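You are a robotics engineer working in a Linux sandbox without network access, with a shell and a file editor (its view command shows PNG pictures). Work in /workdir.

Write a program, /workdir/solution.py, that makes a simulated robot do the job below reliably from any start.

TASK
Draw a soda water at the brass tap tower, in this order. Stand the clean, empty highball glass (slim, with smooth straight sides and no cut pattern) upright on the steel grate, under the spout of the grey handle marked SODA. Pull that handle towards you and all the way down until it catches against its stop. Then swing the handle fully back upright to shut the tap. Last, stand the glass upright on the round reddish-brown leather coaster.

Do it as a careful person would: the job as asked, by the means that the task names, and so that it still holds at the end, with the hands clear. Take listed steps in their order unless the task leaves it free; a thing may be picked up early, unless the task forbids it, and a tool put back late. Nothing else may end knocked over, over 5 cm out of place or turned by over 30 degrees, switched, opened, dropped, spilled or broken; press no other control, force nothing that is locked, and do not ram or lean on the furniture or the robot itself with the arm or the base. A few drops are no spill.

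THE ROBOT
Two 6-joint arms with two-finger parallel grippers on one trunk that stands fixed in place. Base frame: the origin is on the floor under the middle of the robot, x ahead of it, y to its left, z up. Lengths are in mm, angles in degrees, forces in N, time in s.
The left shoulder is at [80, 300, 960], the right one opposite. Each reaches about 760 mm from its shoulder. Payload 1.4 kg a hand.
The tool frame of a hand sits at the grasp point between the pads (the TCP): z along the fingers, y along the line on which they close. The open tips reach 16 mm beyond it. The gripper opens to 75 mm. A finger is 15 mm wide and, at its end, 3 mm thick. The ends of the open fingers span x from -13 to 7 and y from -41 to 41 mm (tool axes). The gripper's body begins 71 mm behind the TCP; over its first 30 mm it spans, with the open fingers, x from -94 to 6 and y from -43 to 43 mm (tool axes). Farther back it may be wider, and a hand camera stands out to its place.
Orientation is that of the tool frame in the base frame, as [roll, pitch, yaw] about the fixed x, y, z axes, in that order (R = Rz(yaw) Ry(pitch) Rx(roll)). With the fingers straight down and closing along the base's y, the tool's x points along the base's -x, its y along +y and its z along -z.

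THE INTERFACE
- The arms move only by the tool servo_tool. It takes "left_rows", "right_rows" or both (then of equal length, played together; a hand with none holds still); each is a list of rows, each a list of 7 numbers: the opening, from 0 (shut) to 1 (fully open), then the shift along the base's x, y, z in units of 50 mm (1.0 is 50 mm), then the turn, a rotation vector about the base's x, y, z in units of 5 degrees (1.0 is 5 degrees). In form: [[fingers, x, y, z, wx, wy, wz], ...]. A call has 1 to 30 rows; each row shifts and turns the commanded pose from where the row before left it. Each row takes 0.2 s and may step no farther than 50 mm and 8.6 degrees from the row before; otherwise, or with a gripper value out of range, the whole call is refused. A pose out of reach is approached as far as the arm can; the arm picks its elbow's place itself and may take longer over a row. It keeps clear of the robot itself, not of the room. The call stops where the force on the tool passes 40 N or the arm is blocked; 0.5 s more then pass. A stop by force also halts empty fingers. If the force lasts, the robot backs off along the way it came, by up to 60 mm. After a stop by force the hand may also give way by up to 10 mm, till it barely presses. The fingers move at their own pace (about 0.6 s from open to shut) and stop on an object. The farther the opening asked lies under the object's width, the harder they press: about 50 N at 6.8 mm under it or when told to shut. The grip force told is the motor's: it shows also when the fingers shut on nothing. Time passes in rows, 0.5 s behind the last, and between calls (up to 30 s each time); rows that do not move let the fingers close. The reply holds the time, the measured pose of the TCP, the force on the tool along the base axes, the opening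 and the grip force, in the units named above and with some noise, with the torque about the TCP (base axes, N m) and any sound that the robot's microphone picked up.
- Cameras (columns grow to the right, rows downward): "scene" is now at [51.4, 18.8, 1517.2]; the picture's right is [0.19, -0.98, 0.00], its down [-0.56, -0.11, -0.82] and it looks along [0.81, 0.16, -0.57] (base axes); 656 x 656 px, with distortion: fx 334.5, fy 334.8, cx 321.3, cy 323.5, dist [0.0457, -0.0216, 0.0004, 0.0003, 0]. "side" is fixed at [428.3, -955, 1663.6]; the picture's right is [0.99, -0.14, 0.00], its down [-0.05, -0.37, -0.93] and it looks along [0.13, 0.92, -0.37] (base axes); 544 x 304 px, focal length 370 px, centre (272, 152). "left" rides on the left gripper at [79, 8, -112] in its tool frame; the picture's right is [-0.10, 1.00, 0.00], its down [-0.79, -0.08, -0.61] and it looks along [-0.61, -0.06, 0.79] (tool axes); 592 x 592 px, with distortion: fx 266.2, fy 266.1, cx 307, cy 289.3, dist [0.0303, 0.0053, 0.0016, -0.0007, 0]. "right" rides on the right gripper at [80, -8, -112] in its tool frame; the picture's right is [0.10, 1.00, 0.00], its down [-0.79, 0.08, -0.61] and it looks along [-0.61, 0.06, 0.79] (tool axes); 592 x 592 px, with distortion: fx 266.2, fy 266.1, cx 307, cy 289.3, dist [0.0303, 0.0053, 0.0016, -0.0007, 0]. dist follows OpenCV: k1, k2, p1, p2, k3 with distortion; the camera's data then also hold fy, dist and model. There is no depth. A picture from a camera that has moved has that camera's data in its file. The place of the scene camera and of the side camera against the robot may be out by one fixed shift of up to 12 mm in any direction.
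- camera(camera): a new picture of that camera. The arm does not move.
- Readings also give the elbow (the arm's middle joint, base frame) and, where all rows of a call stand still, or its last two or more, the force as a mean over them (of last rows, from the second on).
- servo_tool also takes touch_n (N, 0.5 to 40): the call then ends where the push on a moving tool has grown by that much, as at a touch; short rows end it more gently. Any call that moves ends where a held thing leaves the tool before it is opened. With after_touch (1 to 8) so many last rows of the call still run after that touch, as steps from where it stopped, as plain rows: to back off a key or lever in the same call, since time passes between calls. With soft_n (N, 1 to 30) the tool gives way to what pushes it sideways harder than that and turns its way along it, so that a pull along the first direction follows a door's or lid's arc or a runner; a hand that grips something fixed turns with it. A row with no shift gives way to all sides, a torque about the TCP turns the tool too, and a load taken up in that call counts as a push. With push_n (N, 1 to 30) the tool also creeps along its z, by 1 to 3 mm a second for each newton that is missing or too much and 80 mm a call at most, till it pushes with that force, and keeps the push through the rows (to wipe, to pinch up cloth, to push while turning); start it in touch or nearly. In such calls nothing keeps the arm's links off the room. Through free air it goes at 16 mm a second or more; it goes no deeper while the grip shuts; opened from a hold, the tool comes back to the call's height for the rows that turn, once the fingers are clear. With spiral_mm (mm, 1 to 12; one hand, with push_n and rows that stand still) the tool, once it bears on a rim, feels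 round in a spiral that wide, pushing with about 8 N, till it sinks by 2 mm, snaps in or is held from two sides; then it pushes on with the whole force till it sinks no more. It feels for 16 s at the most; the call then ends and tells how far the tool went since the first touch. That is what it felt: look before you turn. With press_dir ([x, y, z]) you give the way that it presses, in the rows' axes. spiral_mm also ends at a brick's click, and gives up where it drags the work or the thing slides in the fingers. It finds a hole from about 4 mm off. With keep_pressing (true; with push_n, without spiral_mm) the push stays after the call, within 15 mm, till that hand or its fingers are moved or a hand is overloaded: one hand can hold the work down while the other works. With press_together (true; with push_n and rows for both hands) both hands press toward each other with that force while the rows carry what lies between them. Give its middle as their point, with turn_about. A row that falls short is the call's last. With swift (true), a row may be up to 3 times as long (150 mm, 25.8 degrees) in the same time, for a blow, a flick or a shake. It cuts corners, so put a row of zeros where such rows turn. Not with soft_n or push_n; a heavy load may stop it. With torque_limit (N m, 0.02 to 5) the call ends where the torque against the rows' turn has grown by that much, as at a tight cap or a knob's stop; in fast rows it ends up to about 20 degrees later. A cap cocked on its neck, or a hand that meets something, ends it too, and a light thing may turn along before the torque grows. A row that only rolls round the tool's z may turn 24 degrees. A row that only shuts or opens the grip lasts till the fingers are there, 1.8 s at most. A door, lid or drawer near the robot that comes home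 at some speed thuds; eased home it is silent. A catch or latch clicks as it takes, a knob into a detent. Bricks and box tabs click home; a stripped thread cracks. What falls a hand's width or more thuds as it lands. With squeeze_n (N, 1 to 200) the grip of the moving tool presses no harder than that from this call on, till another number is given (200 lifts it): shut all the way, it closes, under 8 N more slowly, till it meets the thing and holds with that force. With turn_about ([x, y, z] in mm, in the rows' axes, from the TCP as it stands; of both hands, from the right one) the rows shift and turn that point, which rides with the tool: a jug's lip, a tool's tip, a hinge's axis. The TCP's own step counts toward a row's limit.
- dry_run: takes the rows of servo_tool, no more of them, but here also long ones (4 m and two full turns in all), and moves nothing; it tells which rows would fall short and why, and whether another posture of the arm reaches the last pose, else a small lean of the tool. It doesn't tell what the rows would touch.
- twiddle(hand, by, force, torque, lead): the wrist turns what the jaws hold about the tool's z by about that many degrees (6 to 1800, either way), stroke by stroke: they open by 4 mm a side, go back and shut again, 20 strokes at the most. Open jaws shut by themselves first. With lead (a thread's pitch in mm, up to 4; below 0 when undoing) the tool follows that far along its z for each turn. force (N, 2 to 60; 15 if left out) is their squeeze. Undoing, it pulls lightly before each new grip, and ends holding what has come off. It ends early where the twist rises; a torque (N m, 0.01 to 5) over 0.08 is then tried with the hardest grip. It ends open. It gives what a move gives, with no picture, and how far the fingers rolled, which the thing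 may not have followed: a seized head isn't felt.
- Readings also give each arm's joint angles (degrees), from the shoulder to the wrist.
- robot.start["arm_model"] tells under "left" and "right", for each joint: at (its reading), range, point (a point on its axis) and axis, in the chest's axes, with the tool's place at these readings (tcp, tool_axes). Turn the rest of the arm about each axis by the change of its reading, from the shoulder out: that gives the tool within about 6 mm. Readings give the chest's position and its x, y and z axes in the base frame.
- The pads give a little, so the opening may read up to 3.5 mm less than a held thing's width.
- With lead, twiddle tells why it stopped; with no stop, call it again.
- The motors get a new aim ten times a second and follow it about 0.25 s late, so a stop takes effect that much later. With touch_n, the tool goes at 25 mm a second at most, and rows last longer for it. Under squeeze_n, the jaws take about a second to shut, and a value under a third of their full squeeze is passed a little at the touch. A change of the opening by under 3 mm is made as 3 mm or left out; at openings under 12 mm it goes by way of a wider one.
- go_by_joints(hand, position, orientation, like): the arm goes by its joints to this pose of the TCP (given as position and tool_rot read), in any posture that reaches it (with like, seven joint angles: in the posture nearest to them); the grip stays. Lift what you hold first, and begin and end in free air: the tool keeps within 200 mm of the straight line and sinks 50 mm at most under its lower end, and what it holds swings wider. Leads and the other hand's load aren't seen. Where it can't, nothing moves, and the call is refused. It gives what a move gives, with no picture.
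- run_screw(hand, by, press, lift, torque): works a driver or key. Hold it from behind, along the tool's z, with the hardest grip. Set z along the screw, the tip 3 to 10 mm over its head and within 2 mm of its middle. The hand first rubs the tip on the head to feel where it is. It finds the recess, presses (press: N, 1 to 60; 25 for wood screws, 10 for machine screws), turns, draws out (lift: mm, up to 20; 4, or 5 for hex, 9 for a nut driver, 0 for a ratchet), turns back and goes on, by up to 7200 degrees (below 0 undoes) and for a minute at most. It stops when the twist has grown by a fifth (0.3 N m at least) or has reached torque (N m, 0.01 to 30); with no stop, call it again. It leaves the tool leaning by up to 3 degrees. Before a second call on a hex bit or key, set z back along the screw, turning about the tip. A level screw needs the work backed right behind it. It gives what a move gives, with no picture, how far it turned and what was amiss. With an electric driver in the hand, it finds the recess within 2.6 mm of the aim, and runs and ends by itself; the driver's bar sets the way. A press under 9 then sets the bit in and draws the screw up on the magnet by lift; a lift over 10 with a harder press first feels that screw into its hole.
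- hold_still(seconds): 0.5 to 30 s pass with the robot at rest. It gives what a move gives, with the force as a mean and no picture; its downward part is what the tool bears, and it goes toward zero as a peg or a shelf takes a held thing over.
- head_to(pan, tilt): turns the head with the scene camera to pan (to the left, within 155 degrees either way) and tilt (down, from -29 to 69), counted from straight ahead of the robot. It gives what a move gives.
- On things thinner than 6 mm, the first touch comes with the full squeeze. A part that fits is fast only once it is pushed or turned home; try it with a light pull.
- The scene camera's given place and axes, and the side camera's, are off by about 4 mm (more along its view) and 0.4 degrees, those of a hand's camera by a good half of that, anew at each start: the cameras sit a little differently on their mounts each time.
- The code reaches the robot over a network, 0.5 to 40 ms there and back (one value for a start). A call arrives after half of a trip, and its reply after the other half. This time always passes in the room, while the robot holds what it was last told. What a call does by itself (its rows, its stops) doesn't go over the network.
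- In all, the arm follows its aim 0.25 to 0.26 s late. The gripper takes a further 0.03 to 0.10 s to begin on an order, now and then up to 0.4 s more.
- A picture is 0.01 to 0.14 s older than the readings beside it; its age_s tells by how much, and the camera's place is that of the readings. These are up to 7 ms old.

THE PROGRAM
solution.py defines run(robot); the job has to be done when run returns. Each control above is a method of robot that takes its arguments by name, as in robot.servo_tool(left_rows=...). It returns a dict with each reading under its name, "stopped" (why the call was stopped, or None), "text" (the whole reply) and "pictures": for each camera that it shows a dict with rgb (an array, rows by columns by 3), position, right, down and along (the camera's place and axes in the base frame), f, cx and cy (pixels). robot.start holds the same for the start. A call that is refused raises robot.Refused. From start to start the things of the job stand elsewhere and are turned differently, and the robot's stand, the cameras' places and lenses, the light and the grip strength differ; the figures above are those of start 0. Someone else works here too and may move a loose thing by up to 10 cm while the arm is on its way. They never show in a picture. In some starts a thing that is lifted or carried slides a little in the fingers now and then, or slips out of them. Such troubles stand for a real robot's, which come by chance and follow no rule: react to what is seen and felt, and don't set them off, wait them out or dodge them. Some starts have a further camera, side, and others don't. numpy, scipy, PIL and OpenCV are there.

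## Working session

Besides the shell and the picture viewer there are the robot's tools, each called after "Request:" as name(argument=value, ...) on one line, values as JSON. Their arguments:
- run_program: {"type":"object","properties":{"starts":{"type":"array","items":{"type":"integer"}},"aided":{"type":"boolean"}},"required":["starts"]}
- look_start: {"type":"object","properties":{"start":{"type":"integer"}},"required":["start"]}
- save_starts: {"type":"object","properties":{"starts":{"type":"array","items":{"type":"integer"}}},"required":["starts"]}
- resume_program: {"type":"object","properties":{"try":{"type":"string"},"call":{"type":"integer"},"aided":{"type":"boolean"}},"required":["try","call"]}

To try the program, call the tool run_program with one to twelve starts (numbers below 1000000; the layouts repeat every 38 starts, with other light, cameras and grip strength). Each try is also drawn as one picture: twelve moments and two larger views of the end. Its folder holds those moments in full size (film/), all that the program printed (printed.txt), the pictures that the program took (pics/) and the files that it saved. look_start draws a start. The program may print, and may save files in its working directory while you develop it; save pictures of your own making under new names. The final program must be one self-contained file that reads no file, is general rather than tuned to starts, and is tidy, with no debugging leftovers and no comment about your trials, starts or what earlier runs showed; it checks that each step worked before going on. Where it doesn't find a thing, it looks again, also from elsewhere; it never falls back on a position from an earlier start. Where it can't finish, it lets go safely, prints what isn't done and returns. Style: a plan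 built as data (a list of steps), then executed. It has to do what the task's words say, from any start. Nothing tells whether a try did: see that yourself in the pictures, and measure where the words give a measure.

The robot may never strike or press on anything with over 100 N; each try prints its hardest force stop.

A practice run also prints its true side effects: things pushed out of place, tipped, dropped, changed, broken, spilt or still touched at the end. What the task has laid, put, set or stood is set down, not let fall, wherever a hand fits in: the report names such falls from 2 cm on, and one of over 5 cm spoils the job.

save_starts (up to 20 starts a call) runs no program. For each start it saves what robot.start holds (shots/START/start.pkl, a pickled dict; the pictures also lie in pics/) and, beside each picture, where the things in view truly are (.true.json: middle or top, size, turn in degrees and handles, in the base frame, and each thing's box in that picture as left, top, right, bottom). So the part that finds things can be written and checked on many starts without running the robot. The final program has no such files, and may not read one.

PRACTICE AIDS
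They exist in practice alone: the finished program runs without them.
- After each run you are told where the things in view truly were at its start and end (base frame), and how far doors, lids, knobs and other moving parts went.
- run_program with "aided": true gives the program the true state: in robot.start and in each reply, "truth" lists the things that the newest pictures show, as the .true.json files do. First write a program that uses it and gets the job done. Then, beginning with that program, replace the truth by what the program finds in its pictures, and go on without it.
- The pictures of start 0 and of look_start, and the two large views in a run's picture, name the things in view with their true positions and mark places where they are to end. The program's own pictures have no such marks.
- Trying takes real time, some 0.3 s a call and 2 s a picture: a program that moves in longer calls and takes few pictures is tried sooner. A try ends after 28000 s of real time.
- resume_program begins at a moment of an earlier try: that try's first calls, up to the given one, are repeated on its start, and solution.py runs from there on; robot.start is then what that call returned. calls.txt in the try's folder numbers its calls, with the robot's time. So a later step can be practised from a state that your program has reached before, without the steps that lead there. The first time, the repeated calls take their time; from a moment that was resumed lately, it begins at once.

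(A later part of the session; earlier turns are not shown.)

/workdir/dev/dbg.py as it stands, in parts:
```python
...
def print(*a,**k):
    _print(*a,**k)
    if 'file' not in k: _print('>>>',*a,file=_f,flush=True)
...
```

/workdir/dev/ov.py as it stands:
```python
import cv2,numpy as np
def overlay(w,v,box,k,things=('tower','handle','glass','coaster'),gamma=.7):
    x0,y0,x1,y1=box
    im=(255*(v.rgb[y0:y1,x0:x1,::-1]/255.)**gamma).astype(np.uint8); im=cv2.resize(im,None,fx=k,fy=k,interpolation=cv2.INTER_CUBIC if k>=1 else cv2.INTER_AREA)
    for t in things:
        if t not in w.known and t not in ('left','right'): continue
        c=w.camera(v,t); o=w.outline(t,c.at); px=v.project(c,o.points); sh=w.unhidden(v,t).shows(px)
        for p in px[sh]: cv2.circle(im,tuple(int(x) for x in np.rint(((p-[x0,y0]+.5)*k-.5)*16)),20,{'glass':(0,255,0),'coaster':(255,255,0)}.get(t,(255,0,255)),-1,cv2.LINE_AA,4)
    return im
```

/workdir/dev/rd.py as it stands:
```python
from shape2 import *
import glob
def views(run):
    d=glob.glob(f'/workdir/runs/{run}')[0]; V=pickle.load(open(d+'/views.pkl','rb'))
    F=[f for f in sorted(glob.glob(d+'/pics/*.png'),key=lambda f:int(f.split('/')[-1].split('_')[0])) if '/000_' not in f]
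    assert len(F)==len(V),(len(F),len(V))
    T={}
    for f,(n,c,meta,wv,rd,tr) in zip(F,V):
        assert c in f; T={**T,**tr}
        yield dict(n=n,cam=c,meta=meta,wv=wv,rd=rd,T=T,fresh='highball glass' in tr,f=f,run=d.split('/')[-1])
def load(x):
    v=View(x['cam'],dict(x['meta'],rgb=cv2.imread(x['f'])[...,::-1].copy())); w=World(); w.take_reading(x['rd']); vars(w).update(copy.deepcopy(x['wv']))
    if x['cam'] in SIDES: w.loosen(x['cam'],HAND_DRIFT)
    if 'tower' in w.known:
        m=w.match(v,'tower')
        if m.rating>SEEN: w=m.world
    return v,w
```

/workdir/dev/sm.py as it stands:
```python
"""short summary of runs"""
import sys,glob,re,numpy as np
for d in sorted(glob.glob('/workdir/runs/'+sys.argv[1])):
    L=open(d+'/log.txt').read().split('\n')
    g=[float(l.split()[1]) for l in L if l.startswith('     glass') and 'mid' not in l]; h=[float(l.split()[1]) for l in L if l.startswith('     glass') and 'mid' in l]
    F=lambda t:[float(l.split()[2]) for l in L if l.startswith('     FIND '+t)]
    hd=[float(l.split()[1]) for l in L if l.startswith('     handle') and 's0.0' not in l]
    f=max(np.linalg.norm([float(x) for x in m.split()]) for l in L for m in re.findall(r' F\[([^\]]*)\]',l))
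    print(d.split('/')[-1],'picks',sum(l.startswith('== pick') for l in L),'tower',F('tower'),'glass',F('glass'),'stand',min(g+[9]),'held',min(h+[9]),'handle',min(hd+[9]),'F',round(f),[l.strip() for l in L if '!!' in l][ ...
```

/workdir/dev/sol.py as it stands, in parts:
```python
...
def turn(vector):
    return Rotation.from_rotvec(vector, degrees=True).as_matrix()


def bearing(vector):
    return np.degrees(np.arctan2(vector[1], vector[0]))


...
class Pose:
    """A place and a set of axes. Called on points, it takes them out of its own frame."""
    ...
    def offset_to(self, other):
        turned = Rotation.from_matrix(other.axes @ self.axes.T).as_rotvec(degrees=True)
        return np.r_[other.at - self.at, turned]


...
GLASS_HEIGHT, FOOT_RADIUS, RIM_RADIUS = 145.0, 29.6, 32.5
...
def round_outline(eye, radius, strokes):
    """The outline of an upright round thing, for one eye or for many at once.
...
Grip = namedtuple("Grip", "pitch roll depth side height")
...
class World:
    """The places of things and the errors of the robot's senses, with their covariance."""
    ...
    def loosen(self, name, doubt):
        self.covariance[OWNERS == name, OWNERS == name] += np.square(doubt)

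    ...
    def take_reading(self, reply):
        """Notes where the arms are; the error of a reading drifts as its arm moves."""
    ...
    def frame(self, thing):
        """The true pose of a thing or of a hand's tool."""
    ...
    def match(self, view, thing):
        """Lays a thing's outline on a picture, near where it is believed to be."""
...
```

```bash
cd /workdir; python dev/sm.py '013*'; for s in 49 73 47 87 100 101; do echo $s $(grep -o -E "== (pick|set_down|put_aside)| W-?[0-9.]+" runs/013_start$s/log.txt | tr -d 'W=' | tr '\n' ' '); done;  grep -v "  try " runs/013_start87/log.txt | sed -n '/== stand_glass_on coaster/,$p' | cut -c1-170 | grep -v "tower .* e \[" | head -150
```

```text
013_start100 picks 2 tower [0.28] glass [0.33, 0.31, 0.25, 0.33, 0.3] stand 0.21 held 0.25 handle 0.44 F 22 []
013_start101 picks 5 tower [0.25] glass [0.28, 0.29, 0.3, 0.37, 0.34, 0.38, 0.31, 0.31] stand 0.24 held 0.23 handle 0.3 F 22 []
013_start47 picks 2 tower [0.3] glass [0.26, 0.3, 0.3, 0.3, 0.33] stand 0.25 held 0.27 handle 0.36 F 22 []
013_start49 picks 2 tower [0.29] glass [0.28, 0.3, 0.23, 0.3, 0.32] stand 0.24 held 0.25 handle 0.37 F 18 []
013_start73 picks 2 tower [0.28] glass [0.37, 0.26, 0.25, 0.27, 0.29] stand 0.23 held 0.2 handle 0.41 F 26 []
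013_start87 picks 3 tower [0.27] glass [0.26, 0.28, 0.28, 0.21, 0.27, 0.31] stand 0.25 held 0.26 handle 0.4 F 18 []
49 pick 2.3 3.4 3.2 2.4 3.4 2.5 2.5 1.7 2.0 2.7 3.1 3.0 3.3 2.8 2.8 set_down -0.2 pick 4.7 4.5 5.5 5.4 5.6 5.4 5.3 5.4 5.5 5.9 5.5 5.4 5.1 5.0 4.4 5.2 set_down 0.9 0.5
73 pick 1.9 2.2 2.6 2.8 2.6 2.2 2.0 1.5 2.0 2.2 2.5 2.8 2.4 2.2 set_down -0.1 -0.0 pick 4.3 4.9 5.1 5.0 5.0 4.4 4.3 3.9 5.2 5.0 4.3 4.0 3.6 4.5 4.4 3.8 4.3 5.4 5.0 4.3 5.2 4.9 4.1 5.0 set_down 0.9 0.4
47 pick 2.3 2.7 2.5 1.8 2.0 2.3 2.0 1.9 1.8 2.2 2.8 2.8 2.7 set_down 0.2 pick 4.8 5.4 5.3 5.5 5.6 5.5 4.8 4.9 4.9 5.8 4.8 4.4 5.7 5.5 4.8 5.6 5.4 4.6 5.7 set_down 0.5 0.4
87 pick 2.3 3.3 3.8 3.3 2.7 2.6 2.9 3.6 3.5 3.1 3.1 2.6 3.8 3.4 2.7 2.8 3.0 2.4 set_down 0.4 pick 2.0 2.0 2.8 3.3 3.1 set_down 0.8 0.1 pick 4.0 5.1 5.1 5.0 3.9 4.1 3.9 3.6 4.0 4.2 3.7 3.3 3.7 4.6 set_down -0.1 -0.1
100 pick 2.9 2.4 2.8 2.8 2.6 2.8 2.5 3.2 2.9 3.5 2.8 2.8 3.4 set_down 0.2 0.3 pick 4.8 4.7 4.9 4.9 4.4 5.2 5.1 5.5 5.1 5.2 5.2 5.0 4.1 4.8 4.6 4.2 3.9 4.1 4.9 5.0 set_down -0.1 0.0
101 pick 2.3 3.0 2.8 2.5 2.6 1.2 put_aside set_down 0.0 pick 1.4 put_aside set_down 1.4 0.0 pick 2.6 3.5 2.9 2.2 2.5 2.5 3.0 3.0 set_down 0.4 0.3 pick 3.7 4.9 4.9 2.0 put_aside set_down 0.1 pick 4.4 4.9 4.7 4.7 4.0 4.3 4.7 5.2 4.9 4.1 3.8 3.8 4.3 3.8 3.5 4.9 5.4 5.3 set_down -0.0 0.1
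== stand_glass_on coaster
#116 PIC scene
#117 PIC left
#118 PIC right
     FIND glass 0.27 [559.4 174.5 962.4]
     FIND coaster 0.56 [624.1 -20.4 950.3]
== pick left (20, 0, 7, 0, 82) [559.6 174.8 962.4] -14 1.5
#119 170.7 l n14 at [ 443.  205. 1066.] err [ 2.2 -0.   2. ] 0.4 q3 130 F[1. 1. 3.] w74.9
#120 171.5 l n1 at [ 440.  204. 1062.] err [ 0.2 -0.3 -3.2] 0.3 q3 131 F[3. 0. 2.] w74.9
#121 PIC left
     glass 0.27 s1.0 [557.8 175.8 962.4]
#122 172.7 l n1 at [ 438.  209. 1063.] err [-0.4  1.3 -1.9] 0.2 q3 131 F[ 2. -2. -3.] w74.9
#123 173.4 l n1 at [ 439.  208. 1066.] err [ 0.4 -0.2  2.4] 0.4 q3 130 F[-3.  1.  0.] w74.9
#124 175.4 l n7 at [ 500.  193. 1045.] err [-1.2  0.8  0. ] 0.1 q3 123 F[-4.  0. -2.] w74.9
#125 PIC left
     glass 0.27 s1.0 [558.3 180.  962.4]
#126 176.8 l n1 at [ 503.  191. 1045.] err [ 0.5 -1.3 -0.1] 0.6 q3 123 F[-3.  1. -4.] w74.9
#127 178.7 l n7 at [ 565.  177. 1046.] err [-0.  -0.1  1.6] 0.3 q3 109 F[-5.  2. -2.] w74.9
#128 PIC left
     glass 0.26 s0.7 [557.6 177.3 962.3]
#129 179.9 l n1 at [ 564.  174. 1045.] err [-0.3 -1.7  1.3] 0.2 q3 109 F[-0.  0.  1.] w74.9
#130 181.5 l close at [ 564.1  175.2 1045.1] F[-2.  0.  1.] w63.4
#131 182.8 l n4 at [ 566.  174. 1060.] err [ 1.8 -0.8 -1.1] 0.3 q3 106 F[ 6. -2. -4.] w63.4 glass [559.5 176.1 977.6] W4.0
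== carry coaster [624.1 -20.4 954.3] -30 1.7
#132 PIC left |G [558.0, 170.0] z973.0 t0
     glass 0.31 s0.7 mid [556.3 174.8] z 977.8 t 3.1 grip [18.1 -0.   6.5  0.3 82.9]
#133 PIC scene |G [557.0, 170.0] z973.0 t0
     FIND coaster 0.30 [624.7 -23.3 950.3]
#134 186.3 l n2 at [ 566.  174. 1061.] err [0.4 0.  0.2] 0.4 q3 108 F[ 2. -0. -5.] w63.4 glass [559.6 175.3 978.5] W5.1
#135 187.4 l n2 at [ 560.  155. 1059.] err [ 0.2  0.9 -1.2] 0.5 q3 109 F[ 7. -2. -1.] w63.4 glass [553.4 155.9 976.4] W5.1
#136 188.5 l n3 at [ 554.  134. 1059.] err [-1.2  0.7 -1.6] 0.2 q3 109 F[-1.  1. -5.] w63.4 glass [547.3 136.1 976.4] W5.0
#137 PIC left |G [548.0, 133.0] z972.0 t3
     glass 0.30 s0.7 mid [547.1 135.9] z 978.1 t 0.4 grip [18.5 -0.   6.8  0.1 82.8]
#138 PIC scene
     FIND coaster 0.30 [624.5 -24.5 950.4]
#139 191.7 l n2 at [ 553.  114. 1066.] err [-0.6 -0.5  6. ] 1.0 q3 107 F[-8.  4. -8.] w63.4 glass [547.4 115.  983.4] W3.9
#140 192.6 l n2 at [ 553.   94. 1062.] err [-0.8 -0.2  1.2] 0.3 q3 105 F[-8.  4. -8.] w63.4 glass [546.7  96.9 978.7] W4.1
#141 193.6 l n2 at [ 559.   75. 1061.] err [0.3 0.2 0.1] 0.3 q3 102 F[-3.  2. -5.] w63.4 glass [552.6  77.6 978.3] W3.9
#142 PIC left |G [552.0, 74.0] z974.0 t3
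     glass 0.31 s0.7 mid [552.2  78.7] z 979.2 t 0.5 grip [18.2 -0.2  7.3 -0.1 82.7]
#143 PIC scene
     FIND coaster 0.31 [625.1 -24.1 950.4]
#144 197.3 l n3 at [ 566.   55. 1062.] err [-0.9  0.3  0.8] 0.2 q3 98 F[-6.  4. -6.] w63.4 glass [559.8  58.2 979.3] W3.6
#145 198.6 l n3 at [ 579.   35. 1060.] err [ 0.1 -0.2 -0.6] 0.4 q3 92 F[-8.  6. -8.] w63.4 glass [572.2  38.3 977.7] W4.0
#146 199.7 l n3 at [ 594.   15. 1053.] err [ 0.3 -0.7  0.8] 0.2 q3 86 F[-6.  3. -7.] w63.4 glass [588.1  17.9 970.6] W4.2
#147 PIC left |G [588.0, 13.0] z966.0 t3
     glass 0.35 s0.7 mid [588.6  17.1] z 970.6 t 0.2 grip [17.8 -0.3  7.  -0.2 83. ]
#148 PIC scene
     FIND coaster 0.21 [628.6 -25.4 950.4]
#149 203.1 l n3 at [ 611.   -3. 1055.] err [-0.8  0.9  1. ] 0.2 q3 79 F[-6.  4. -5.] w63.4 glass [604.8   0.1 971.9] W3.7
#150 204.2 l n3 at [ 631.  -24. 1052.] err [ 0.9  0.3 -0.3] 0.3 q3 68 F[-9.  6. -7.] w63.4 glass [624.9 -20.3 969.3] W3.3
#151 PIC left |G [625.0, -25.0] z965.0 t3
     glass 0.31 s0.7 mid [624.6 -19.3] z 969.0 t 0.7 grip [18.1 -0.2  7.4 -0.2 83. ]
#152 PIC scene
     FIND coaster 0.13 [629.1 -25.4 950.4]
#153 207.9 l n1 at [ 636.  -29. 1046.] err [0.4 0.1 0.6] 0.2 q3 65 F[-1.  1. -5.] w63.4 glass [629.1 -25.7 963.5] W3.7
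#154 PIC left |G [629.0, -32.0] z959.0 t2
     glass 0.30 s0.7 mid [629.4 -25.5] z 963.5 t 0.5 grip [18.7 -0.2  7.8 -0.3 82.7]
#155 PIC scene
     FIND coaster 0.15 [629.  -25.4 950.4]
#156 211.8 l n3 at [ 637.  -30. 1041.] err [ 1.1 -0.6  2.2] 0.2 q3 65 F[ 2. -1. -0.] w63.4 glass [630.5 -25.8 958.5] W4.6
== set_down left
#157 214.3 l relax at [ 636.7  -29.8 1038.8] F[-1.  0.  0.] w63.4 glass [630.  -25.9 956.2] W-0.1
#158 216.8 l relax at [ 637.3  -28.8 1038.8] F[ 2. -1.  1.] w63.4 glass [630.6 -24.9 956.2] W-0.1
#159 218.2 l open at [ 637.3  -28.8 1038.8] F[ 1. -0.  0.] w74.9
#160 220.1 l n7 at [ 581.    3. 1031.] err [ 0.2 -1.  -8.6] 1.1 q3 90 F[ 8. -5.  1.] w74.9
#161 PIC left |G [632.0, -33.0] z954.0 t0
     glass 0.27 s1.0 [632.8 -25.6 954. ]
#162 223.9 l n13 at [ 471.   65. 1058.] err [1.3 0.8 7.2] 0.9 q3 120 F[ 4. -1.  1.] w74.9
#163 228.4 l n20 at [ 311.  299. 1170.] err [-2.1 -1.1  0.8] 0.3 q3 99 F[0. 0. 2.] w74.9
#164 PIC scene
#165 PIC left
#166 PIC right
     FIND glass 0.31 [636.3 -27.5 954.3]
     FIND coaster 0.41 [626.6 -22.6 950.4]
>>> The soda water stands on the coaster.
cpu 66
```

```bash
cd /workdir/dev; grep -v "  try " ../runs/013_start87/log.txt | sed -n '1,20p;/== stand_glass_on coaster/,$p' | grep -E "PIC|tower" | cut -c1-150 | head -60; cat replay.py; python - <<'EOF'
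import sys; sys.path.insert(0,'.')
from rd import *
for x in views('013_start87'):
    if x['n']==142: print(x['T']['highball glass'], x['T']['coaster'])
EOF
```

```text
#1 PIC left |G [496.0, -52.0] z950.0 t0 |C [618.0, -24.0] |tap 0.0 [630.0, 170.0]
#3 PIC right
#6 PIC scene
     FIND tower 0.27 [637.9 176.5   0.6]
#7 PIC left
     tower 0.39 s0.8 [633.3 176.7   0.6] e [ 1.8  3.1 -1.5 -1.3  3.3  2.7]
#8 PIC right
     tower 0.31 s0.8 [633.4 176.3   0.7] e [ 3.4  0.6 11.5  1.  -2.2 -1.4]
#9 PIC scene
     tower 0.34 s0.9 [633.4 176.3   0.7] e [ 3.   1.  -1.8  0.2  0.4  0.1]
#10 PIC left
     tower 0.40 s0.8 [633.4 176.3   0.7] e [ 1.5  1.9 -1.3 -1.4  3.4  2.8]
#11 PIC right
     tower 0.30 s0.8 [633.4 176.3   0.7] e [ 2.8  1.  11.9  0.9 -2.2 -1.5]
#116 PIC scene
     tower 0.34 s0.9 [633.4 176.3   0.7] e [ 4.5  1.1 -0.   0.1  0.6  0.2]
#117 PIC left
     tower 0.39 s0.7 [633.4 176.3   0.7] e [ 1.6  3.3 -2.1 -1.5  3.3  2.7]
#118 PIC right
     tower 0.33 s0.7 [633.4 176.3   0.7] e [ 2.4  0.4 10.8  0.8 -2.4 -1.5]
#121 PIC left
     tower 0.40 s0.6 [633.4 176.3   0.7] e [ 5.1  7.3 -7.4 -0.8  2.7  2.5]
#125 PIC left
     tower 0.42 s0.4 [633.4 176.3   0.7] e [ 5.3  5.6 -8.1 -0.8  2.6  2.4]
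#128 PIC left
     tower 0.41 s0.3 [633.4 176.3   0.7] e [ 5.5  6.4 -8.2 -0.8  2.5  2.5]
#132 PIC left |G [558.0, 170.0] z973.0 t0
     tower 0.39 s0.3 [633.4 176.3   0.7] e [ 2.9  5.1 -8.  -1.1  3.9  2.9]
#133 PIC scene |G [557.0, 170.0] z973.0 t0
     tower 0.35 s0.7 [633.4 176.3   0.7] e [ 4.6  1.1 -0.1  0.1  0.6  0.2]
#137 PIC left |G [548.0, 133.0] z972.0 t3
     tower 0.44 s0.2 [633.4 176.3   0.7] e [ 4.   4.5 -7.8 -1.1  4.   3.1]
#138 PIC scene
     tower 0.35 s0.7 [633.4 176.3   0.7] e [4.7 1.  0.1 0.1 0.6 0.2]
#142 PIC left |G [552.0, 74.0] z974.0 t3
     tower 0.47 s0.1 [633.4 176.3   0.7] e [ 5.5  6.1 -7.7 -0.4  4.   3. ]
#143 PIC scene
     tower 0.34 s0.8 [633.4 176.3   0.7] e [4.6 1.  0.2 0.1 0.6 0.2]
#147 PIC left |G [588.0, 13.0] z966.0 t3
     tower 0.43 s0.0 [633.4 176.3   0.7] e [ 6.3  5.1 -8.9 -0.1  4.   2.9]
#148 PIC scene
     tower 0.33 s0.8 [633.4 176.3   0.7] e [4.7 0.8 0.3 0.1 0.6 0.2]
#151 PIC left |G [625.0, -25.0] z965.0 t3
     tower 0.50 s0.0 [633.4 176.3   0.7] e [  6.3   6.  -10.7  -0.1   4.2   2.9]
#152 PIC scene
     tower 0.34 s0.9 [633.4 176.3   0.7] e [4.8 0.6 0.4 0.1 0.6 0.2]
#154 PIC left |G [629.0, -32.0] z959.0 t2
     tower 0.50 s0.0 [633.4 176.3   0.7] e [  6.5   6.  -10.1  -0.2   4.    2.8]
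#155 PIC scene
     tower 0.34 s0.9 [633.4 176.3   0.7] e [4.9 0.6 0.5 0.1 0.6 0.2]
#161 PIC left |G [632.0, -33.0] z954.0 t0
     tower 0.43 s0.1 [633.4 176.3   0.7] e [ 7.1  4.1 -9.4 -0.2  3.5  3.2]
#164 PIC scene
     tower 0.34 s0.9 [633.4 176.3   0.7] e [5.  0.6 0.6 0.1 0.6 0.2]
#165 PIC left
     tower 0.39 s0.8 [633.4 176.3   0.7] e [ 2.2  1.3 -2.3 -1.3  3.3  3.1]
#166 PIC right
     tower 0.32 s0.8 [633.4 176.3   0.7] e [ 2.5  0.3 10.6  0.9 -2.4 -1.5]
"""replays the pictures of runs through the filter; prints estimate - truth relative to the tower"""
from rd import *
def replay(run,verbose=False,hook=None):
    lf=open(f"/tmp/rp_{run}.txt","w"); X_=list(views(run)); w=World(); out=[]; prev=[]
    for k,x in enumerate(X_):
        if (run.endswith('011_start52') and x['n']>45) or (run.endswith('011_start13') and x['n']>75): break
        c=x['cam']; T=x['T']; old=x['wv']; v=View(c,dict(x['meta'],rgb=cv2.imread(x['f'])[...,::-1].copy())); g=T['highball glass']
        piv=np.r_[T['soda tap']['pivot'][:2],950]; gt=np.r_[g['centre'][:2],g['foot_top_z'][0]]-piv; ct=np.r_[T['coaster']['centre'][:2],950]-piv
        if old['holder'] and not w.holder: w.take_glass(old['holder']); w.loosen(w.holder,4*HAND_DRIFT)
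        if w.holder and not old['holder']: w.loosen(w.holder,4*HAND_DRIFT); w.holder=None; w.reset('glass',w.frame('tower')(gt+(-3,1,0)))
        w.take_reading(x['rd']); prev=prev[-2:]+[v]
        if k<2: w=w.match(v,c).world; continue
        if k==2: w=w.find([v],'tower').world; w.pick_grey_handle(v); continue
        if c in SIDES: w.loosen(c,HAND_DRIFT)
        b=w.frame(c) if c in SIDES else None
        rest=c in SIDES and w.joints[c][1]<-28 and w.joints[c][3]>45
        if c in SIDES and not rest and not w.holder and w.frame(c).at[2]<1200:
            w.loosen('glass',(2,2,0)); b0=w['glass']; mg=w.match(v,'glass'); w=mg.world if mg.rating>SEEN else w
        m=w.match(v,'tower'); w=m.world if m.rating>SEEN else w; s=f"{x['n']} {c} T{m.rating:.2f}"
        if k<6 and c=='right': w.anchor('tower')
        rel=lambda p:w.frame('tower').inverse()(p)
        def find(vs,t,tag):
            nonlocal w,s
            tr=gt if t=='glass' else ct; L=[]; ts=World.track
            World.track=lambda *a:(L.append(ts(*a)),L[-1])[1]; m=w.find(vs,t); World.track=ts
            good=[a.rating for a in L if length(rel(a.world[t])-tr)<14]; bad=[a.rating for a in L if length(rel(a.world[t])-tr)>=14]
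            if m.rating>SEEN: w=m.world
            e=rel(w[t])-tr; out.append((tag+t,max(good+[0]),max(bad+[0]),*e)); s+=f" {t} {max(good+[0]):.2f}/{max(bad+[0]):.2f} {e}"
        names=[p.name for p in prev[-3:]]; ns=[y['n'] for y in X_[k-2:k+1]]; rest=c in SIDES and w.joints[c][1]<-28 and w.joints[c][3]>45
        if names==['scene','left','right'] and ns[2]-ns[0]==2 and k>4: find(prev[-3:],'glass','look '); find(prev[-3:],'coaster','look ')
        elif names[1:]==['scene','right'] and ns[2]-ns[1]==1 and not w.holder and rest: find(prev[-2:],'glass','two ')
        elif c=='scene' and w.holder: find([v,prev[-2]],'coaster','carry ')
        elif c==w.holder:
            w.loosen('grip',Grip(3,.3,3,.2,5)); m=w.match(v,'glass'); w=m.world if m.rating>SEEN else w; f=w.frame('glass'); e=rel(f(72.5*Z))-(np.array(g['centre'])-piv); e=e@turn(bearing(f.axes[:,0])*Z)
            tl=np.degrees(np.arccos(f.axes[2,2])); s+=f" held {m.rating:.2f} {e} tilt {tl:.1f}/{g['tilt']} {w['grip']}"; out.append(('held',m.rating,tl-g['tilt'],*e))
        elif c in SIDES and not rest and w.frame(c).at[2]<1200:
            m=mg; e=(rel(w['glass'])-gt)@turn(bearing(w.frame(c).axes[:,2])*Z); d=length((w.frame(c).at-w['glass'])[:2])
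            s+=f" stand {m.rating:.2f} {e} jump {length(w['glass']-b0):.1f}"; out.append((f'stand{int(d/60+.5)}',m.rating,length(w['glass']-b0),*e))
        elif c in SIDES and not rest:
            m=w.match(v,'handle'); w=m.world if m.rating>SEEN else w; s+=f" handle {m.rating:.2f} {w['handle']}"; out.append(('handle',m.rating,w['handle'][0],*(w.frame(c).at-b.at)))
        if b: s+=f" dh {b.offset_to(w.frame(c))[:3]}"
        if hook: hook(x,v,w,gt,ct)
        print(s,file=lf,flush=True)
    return out
def stats(out):
    np.set_printoptions(precision=2)
    for tag in sorted({o[0] for o in out}):
        a=np.array([o[1:] for o in out if o[0]==tag]); print(f'{tag:14}',len(a),'r',np.percentile(a[:,0],[0,10,50]),'2nd',np.percentile(a[:,1],[0,50,100]),'mean',a[:,2:].mean(0).round(1),'sd',a[:,2:].std(0).round(1),'max',abs(a[:,2:]).max(0).round(1))
if __name__=='__main__':
    from multiprocessing import Pool
    runs=[d.split('/')[-1] for a in sys.argv[1:] for d in sorted(glob.glob('/workdir/runs/'+a))]
    if len(runs)==1: stats(replay(runs[0],True))
    else: stats(sum(Pool(2).map(replay,runs,1),[]))
{'name': 'highball glass', 'centre': [552.0, 74.0, 1048.0], 'size': [66.0, 63.0, 145.0], 'yaw': 174.0, 'tilt': 3, 'foot_top_z': [974.0, 1121.0]} {'name': 'coaster', 'centre': [618.0, -24.0, 952.0], 'size': [94.0, 94.0, 4.0], 'yaw': -112.0, 'tilt': 0, 'foot_top_z': [950.0, 954.0]}
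```

```bash
cd /workdir/dev; cat > /tmp/lift.py <<'EOF'
import sys; sys.path.insert(0,'/workdir/dev')
from rd import *
for d in sorted(glob.glob('/workdir/runs/01[0-3]*')):
    run=d.split('/')[-1]; V=list(views(run))
    for a,b in zip(V,V[1:]):
        h=b['wv']['holder']
        if h and not a['wv']['holder']:
            P=lambda x:Pose(x['rd'][h+'_position'],Rotation.from_euler('xyz',x['rd'][h+'_tool_rot'],degrees=True).as_matrix())
            w=World(); w.take_reading(b['rd']); vars(w).update(copy.deepcopy(b['wv']))
            g0,g1=a['T']['highball glass'],b['T']['highball glass']
            R=turn(bearing(P(b).axes[:,2])*Z)
            pred=w.frame('glass')(72.5*Z)-(w['glass']+72.5*Z); true=np.array(g1['centre'])-g0['centre']; true[2]=np.mean(g1['foot_top_z'])-np.mean(g0['foot_top_z'])
            f=w.frame('glass'); pt=np.degrees(np.arcsin((f.axes[:,2]@R)[0]))
            v,w2=load(b); e=w.frame(h).offset_to(w2.frame(h)); w2.loosen('grip',Grip(3,.3,3,.2,5)); w3=w2.match(v,'glass').world
            print(run,h[0],'full' if g0['foot_top_z'][0]>960 else 'empt',int(w['grip'][4]),'true-pred',((true-pred)@R).round(1),'tilt pred %.1f true %d'%(pt,g1['tilt']),'tower',(e[:3]@R).round(1),(e[3:]@R).round(1),'dgrip',(w3['grip']-w['grip']).round(1))
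EOF
python /tmp/lift.py | sort -k3,3 -k2,2
```

```text
Traceback (most recent call last):
  File "/tmp/lift.py", line 12, in <module>
    pred=w.frame('glass')(72.5*Z)-(w['glass']+72.5*Z); true=np.array(g1['centre'])-g0['centre']; true[2]=np.mean(g1['foot_top_z'])-np.mean(g0['foot_top_z'])
         ~~~~~~~^^^^^^^^^
  File "/workdir/dev/sol.py", line 572, in frame
    return self.frame(self.holder) @ grip_pose(self["grip"]).inverse()
           ~~~~~~~~~~^^^^^^^^^^^^^
  File "/workdir/dev/sol.py", line 565, in frame
    return self.tool_at(thing, self.joints[thing])
           ~~~~~~~~~~~~^^^^^^^^^^^^^^^^^^^^^^^^^^^
  File "/workdir/dev/sol.py", line 555, in tool_at
    return self.root_error(hand) @ tool_of(hand, joints + self[hand + " joints"]) @ ORIGIN.moved(self[hand])
           ~~~~~~~~~~~~~~~^^^^^^
  File "/workdir/dev/sol.py", line 551, in root_error
    return Pose(arm_root(hand)).moved(self[hand + " root"]) @ Pose(-arm_root(hand))
                                      ~~~~^^^^^^^^^^^^^^^^
  File "/workdir/dev/sol.py", line 514, in __getitem__
    return self.mean[OWNERS == name]
           ~~~~~~~~~^^^^^^^^^^^^^^^^
IndexError: boolean index did not match indexed array along axis 0; size of axis is 39 but size of corresponding boolean axis is 63
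```

```bash
cd /workdir/dev; sed -i 's/01\[0-3\]/01[23]/' /tmp/lift.py; python /tmp/lift.py | sort -k3,3 -k2,2
```

```text
012_start43 l empt 101 true-pred [ 2.8  1.  -2.3] tilt pred -0.7 true 1 tower [ 1.9 -0.3 -1.1] [ 0.1  0.7 -0.4] dgrip [-4.2  0.9  2.  -0.7 -2.9]
012_start49 l empt 99 true-pred [ 0.1 -1.  -2.7] tilt pred -0.0 true 0 tower [0. 0. 0.] [0. 0. 0.] dgrip [ 0.3  0.3  3.  -0.4  1.9]
012_start51 l empt 98 true-pred [-0.2 -2.8 -0.3] tilt pred 0.4 true 1 tower [-0.1 -1.5 -1.3] [ 0.1 -0.   0.1] dgrip [-2.4 -0.6  0.8  0.6 -0. ]
012_start52 l empt 99 true-pred [-0.9 -2.1 -2.1] tilt pred 0.3 true 1 tower [0. 0. 0.] [0. 0. 0.] dgrip [-1.8  0.1  2.9  0.  -0.2]
012_start58 l empt 97 true-pred [-0.4 -1.3 -1.9] tilt pred 0.3 true 1 tower [0. 0. 0.] [0. 0. 0.] dgrip [-0.1  0.2  0.6  0.2  0.5]
012_start63 l empt 98 true-pred [-0.7 -1.7 -1.6] tilt pred -0.0 true 0 tower [-0.4 -0.  -1.7] [ 0.1  0.3 -0.2] dgrip [-2.  -0.1  4.  -0.1  2.3]
012_start64 l empt 98 true-pred [-0.8 -0.5 -2.3] tilt pred 0.2 true 1 tower [0. 0. 0.] [0. 0. 0.] dgrip [-3.5 -0.9 -2.3  0.2 -3.3]
012_start73 l empt 100 true-pred [ 0.   0.7 -1.9] tilt pred -0.1 true 0 tower [ 0.2  0.1 -1.4] [-0.4  0.  -0.1] dgrip [-0.2 -1.8  1.4  0.1  0.9]
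012_start75 l empt 100 true-pred [ 0.3  1.  -2.1] tilt pred 0.3 true 1 tower [0. 0. 0.] [0. 0. 0.] dgrip [-0.1 -1.3 -1.2  0.2 -4.2]
013_start100 l empt 79 true-pred [-0.6 -0.2 -1.3] tilt pred 0.1 true 0 tower [ 0.9 -3.  -1.4] [-0.4 -0.  -0.2] dgrip [-0.3 -1.4 -0.5  0.5  0.2]
013_start101 l empt 83 true-pred [ 0.8 -0.3 -1.6] tilt pred 0.4 true 2 tower [-0.5  1.2  0.6] [-0.2  0.6  0.3] dgrip [-3.8 -0.7  3.7 -0.7 -1.2]
013_start49 l empt 80 true-pred [-0.  -0.8 -1.6] tilt pred 0.5 true 1 tower [0. 0. 0.] [0. 0. 0.] dgrip [-1.5 -0.4 -0.4  0.2  0.5]
013_start73 l empt 83 true-pred [ 0.   0.  -1.2] tilt pred 0.1 true 0 tower [-0.3 -0.4 -2.5] [ 0.1  0.2 -0.3] dgrip [-1.6  0.2 -4.7 -0.9 -4.3]
013_start87 l empt 82 true-pred [-0.5  0.2 -2. ] tilt pred 0.3 true 1 tower [0. 0. 0.] [0. 0. 0.] dgrip [-1.6 -0.5 -0.3  0.1  0.3]
012_start47 r empt 102 true-pred [ 0.   0.5 -1.4] tilt pred 0.6 true 1 tower [-0.4 -0.   1.2] [-1.   0.2  0.3] dgrip [-2.5  1.  -3.6 -0.1 -2. ]
013_start47 r empt 82 true-pred [-0.  -2.1 -1.4] tilt pred 0.4 true 1 tower [0.8 0.3 0.9] [-0.7  0.5 -0.2] dgrip [-0.7  0.2  0.2  0.6  0.1]
012_start49 l full 100 true-pred [ -3.6  -2.5 -42.5] tilt pred -5.0 true 0 tower [-0.6 -1.6 -5.5] [ 0.1  0.1 -0.1] dgrip [-2.8 -0.4 -0.2 -0.4  0.3]
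012_start63 l full 107 true-pred [-0.4 -0.6 -2.6] tilt pred 0.3 true 1 tower [-1.8 -0.5 -2.6] [-0.2  0.6  0.1] dgrip [-0.7  0.3 -0.1 -0.1  2.1]
012_start73 l full 101 true-pred [ 0.5 -0.7 -2.2] tilt pred 0.2 true 1 tower [-2.2  0.8 -1.2] [-0.2  0.6 -0.6] dgrip [-1.8  0.4 -0.5 -0.5 -1.5]
013_start101 l full 81 true-pred [-0.6  0.1 -0.6] tilt pred 0.3 true 0 tower [-1.3  0.3 -0.3] [-0.1  0.2 -0.2] dgrip [-2.6  1.  -2.8 -0.5  0.9]
013_start101 l full 81 true-pred [-1.3 -0.5 -2. ] tilt pred -0.2 true 0 tower [-2.1  0.6 -1.6] [-0.2  0.4 -0.4] dgrip [-2.  -0.3  2.3  0.2 -0.9]
013_start101 l full 83 true-pred [-1.4  1.  -2.7] tilt pred 0.5 true 1 tower [-2.   2.7 -2.1] [-0.1  0.7 -0.2] dgrip [-0.8  0.1  0.1  0.3 -0.7]
013_start101 l full 96 true-pred [-1.2  1.4  8.8] tilt pred 0.3 true 1 tower [-1.5  1.1 -1.1] [-0.2  0.5 -0.3] dgrip [ -0.1   0.3   1.4  -0.3 -10.8]
013_start73 l full 83 true-pred [-0.4 -1.6 -2.3] tilt pred 0.4 true 1 tower [-1.8  1.  -1.1] [-0.1  0.5 -0.7] dgrip [-2.1  0.3  4.   0.  -0.3]
013_start87 l full 101 true-pred [ 0.1 -2.5 -1.8] tilt pred 0.1 true 0 tower [ 0.5 -2.1 -1.1] [-0.1  0.1  0. ] dgrip [ 1.5 -0.6 -0.9 -0.3 -0.9]
013_start87 l full 82 true-pred [ 0.   0.6 -3.7] tilt pred -0.1 true 0 tower [-2.5 -1.7 -0. ] [-0.8  1.2  0.6] dgrip [-1.7  0.1 -0.   0.2 -0. ]
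012_start43 r full 99 true-pred [ 0.   0.3 -1.4] tilt pred -0.7 true 0 tower [-0.9  0.1 -3.3] [-0.2  0.3  0.2] dgrip [-0.7 -0.1  0.9  0.7 -0.7]
012_start47 r full 100 true-pred [-0.9  1.8 -2.7] tilt pred 0.5 true 1 tower [-1.3  1.3 -2.6] [0.2 0.2 0.5] dgrip [-1.9  0.2 -1.9  0.2 -1.6]
012_start51 r full 124 true-pred [ 0.5 -2.  -2.2] tilt pred 1.2 true 1 tower [-0.8 -0.1 -3. ] [-0.4  0.4  0. ] dgrip [-0.5  0.2 -0.   0.6  0.3]
012_start52 r full 121 true-pred [-0.3  1.2 -1.2] tilt pred 0.8 true 1 tower [ 1.2  0.3 -3.9] [-0.1  0.1  0.2] dgrip [-1.2 -0.2  0.   0.5 -1.1]
012_start58 r full 98 true-pred [-0.7 -0.6 -4.1] tilt pred 0.2 true 1 tower [-1.1  1.4 -3. ] [0.1 0.5 0.5] dgrip [-1.6 -0.2 -1.1  0.7 -0.6]
012_start64 r full 121 true-pred [ 0.1  0.3 -3.9] tilt pred -0.5 true 0 tower [-0.4  1.6 -4.9] [0.1 0.5 0.2] dgrip [-0.6 -0.2  0.   0.9  0.6]
012_start75 r full 126 true-pred [ 0.6  0.5 -2.8] tilt pred 0.8 true 1 tower [-1.1 -1.1 -4. ] [0.1 0.3 0.7] dgrip [-0.5 -0.6  0.6 -0.   0.4]
013_start100 r full 92 true-pred [-0.7 -0.5 -3. ] tilt pred 0.3 true 1 tower [-1.5  1.2 -5.5] [0.  0.4 0.1] dgrip [-1.  -0.2 -0.4  0.7 -1.7]
013_start47 r full 82 true-pred [-0.6  1.1 -2.8] tilt pred 0.4 true 1 tower [-1.7  1.6 -1.9] [0.7 0.7 0.8] dgrip [-1.6  0.6 -1.2  0.2  0.2]
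013_start49 r full 107 true-pred [ 2.7  3.8 -3.7] tilt pred -0.2 true 0 tower [-1.2  1.5 -1.9] [-0.6  0.6  0.6] dgrip [-0.7 -0.4 -1.   0.2  0. ]
```

```bash
cd /workdir/dev; cat > /tmp/lift2.py <<'EOF'
import sys; sys.path.insert(0,'/workdir/dev')
from rd import *
import sol
def mk(fr,rr,ri,rh,fi,fh):
    def glass_outline(eye):
        half, heights = np.linspace(-0.92, 0.92, 18), np.linspace(6, GLASS_HEIGHT - 4, 30)
        radii = np.interp(heights, (0, GLASS_HEIGHT), (fr, rr))
        rims = [(half + back, ri, rh) for back in (0, 2)]
        sides = [(side, radii, heights) for side in (1, 3)]
        return round_outline(eye, radii.mean(), rims + sides + [(half, fi, fh)])
    return glass_outline
VAR=[(29.6,32.5,31.9,145,28.1,.3),(30,32.5,31.9,145,28.1,.3),(29.2,32.5,31.9,145,28.1,.3),(28.8,32.5,31.9,145,28.1,.3),(29.2,32.9,31.9,145,28.1,.3),(29,32,31.9,145,28.1,.3),(28.5,32,31.9,145,28.1,.3),(29.2,32.5,31.3,145,28.1,.3),(29.2,32.5,32.5,145,28.1,.3)]
def one(d):
    out=[]; run=d.split('/')[-1]; V=list(views(run))
    for a,b in zip(V,V[1:]):
        h=b['wv']['holder']
        if h and not a['wv']['holder'] and not (run=='012_start49' and b['n']>80) and '101' not in run:
            v,w2=load(b); w2.loosen('grip',Grip(3,.3,3,.2,5)); o=[]
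            for p in VAR:
                sol.glass_outline=mk(*p); m=w2.match(v,'glass'); o.append(np.r_[m.rating*100,m.world['grip']-w2['grip']])
            out.append(o)
    return out
from multiprocessing import Pool
R=np.array(sum(Pool(2).map(one,sorted(glob.glob('/workdir/runs/01[23]*')),1),[]))
for k,p in enumerate(VAR): print(p,R[:,k].mean(0).round(1),R[:,k].std(0).round(1))
EOF
OMP_NUM_THREADS=1 python /tmp/lift2.py
cat > /tmp/o1.py <<'EOF'
import sys; sys.path.insert(0,'/workdir/dev')
from rd import *
from ov import overlay
ims=[]
for run,ns in (('013_start87',(132,147)),):
  for x in views(run):
    if x['n'] in ns:
        v,w=load(x); w.loosen('grip',Grip(3,.3,3,.2,5)); w=w.match(v,'glass').world
        ims.append(overlay(w,v,(130,100,480,592),2))
cv2.imwrite('/tmp/o.png',np.hstack(ims))
EOF
python /tmp/o1.py
```

```text
(29.6, 32.5, 31.9, 145, 28.1, 0.3) [29.3 -1.2 -0.1  0.   0.1 -0.5] [3.1 1.1 0.6 1.9 0.4 1.6]
(30, 32.5, 31.9, 145, 28.1, 0.3) [29.  -0.8 -0.2 -0.2  0.2 -0.3] [2.9 1.3 0.5 1.8 0.3 1.6]
(29.2, 32.5, 31.9, 145, 28.1, 0.3) [29.7 -1.7 -0.1  0.4  0.2 -0.3] [3.4 1.2 0.7 1.5 0.4 1.7]
(28.8, 32.5, 31.9, 145, 28.1, 0.3) [29.3 -2.3 -0.1  0.4  0.2 -0.5] [3.9 1.4 0.7 1.5 0.5 1.6]
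(29.2, 32.9, 31.9, 145, 28.1, 0.3) [29.4 -2.2 -0.1  0.1  0.1 -1. ] [3.1 1.2 0.6 2.  0.4 1.7]
(29, 32, 31.9, 145, 28.1, 0.3) [29.8 -1.7 -0.1  0.9  0.2  0.3] [3.9 1.3 0.8 1.6 0.5 1.8]
(28.5, 32, 31.9, 145, 28.1, 0.3) [29.9 -2.3 -0.1  1.2  0.2 -0. ] [3.7 1.4 0.9 1.6 0.5 2. ]
(29.2, 32.5, 31.3, 145, 28.1, 0.3) [28.1 -1.8 -0.1  0.6  0.2 -0.6] [3.  1.4 0.5 2.  0.4 1.9]
(29.2, 32.5, 32.5, 145, 28.1, 0.3) [29.8 -1.8 -0.1 -0.1  0.2 -0.7] [3.7 1.3 0.7 1.5 0.4 1.8]
```

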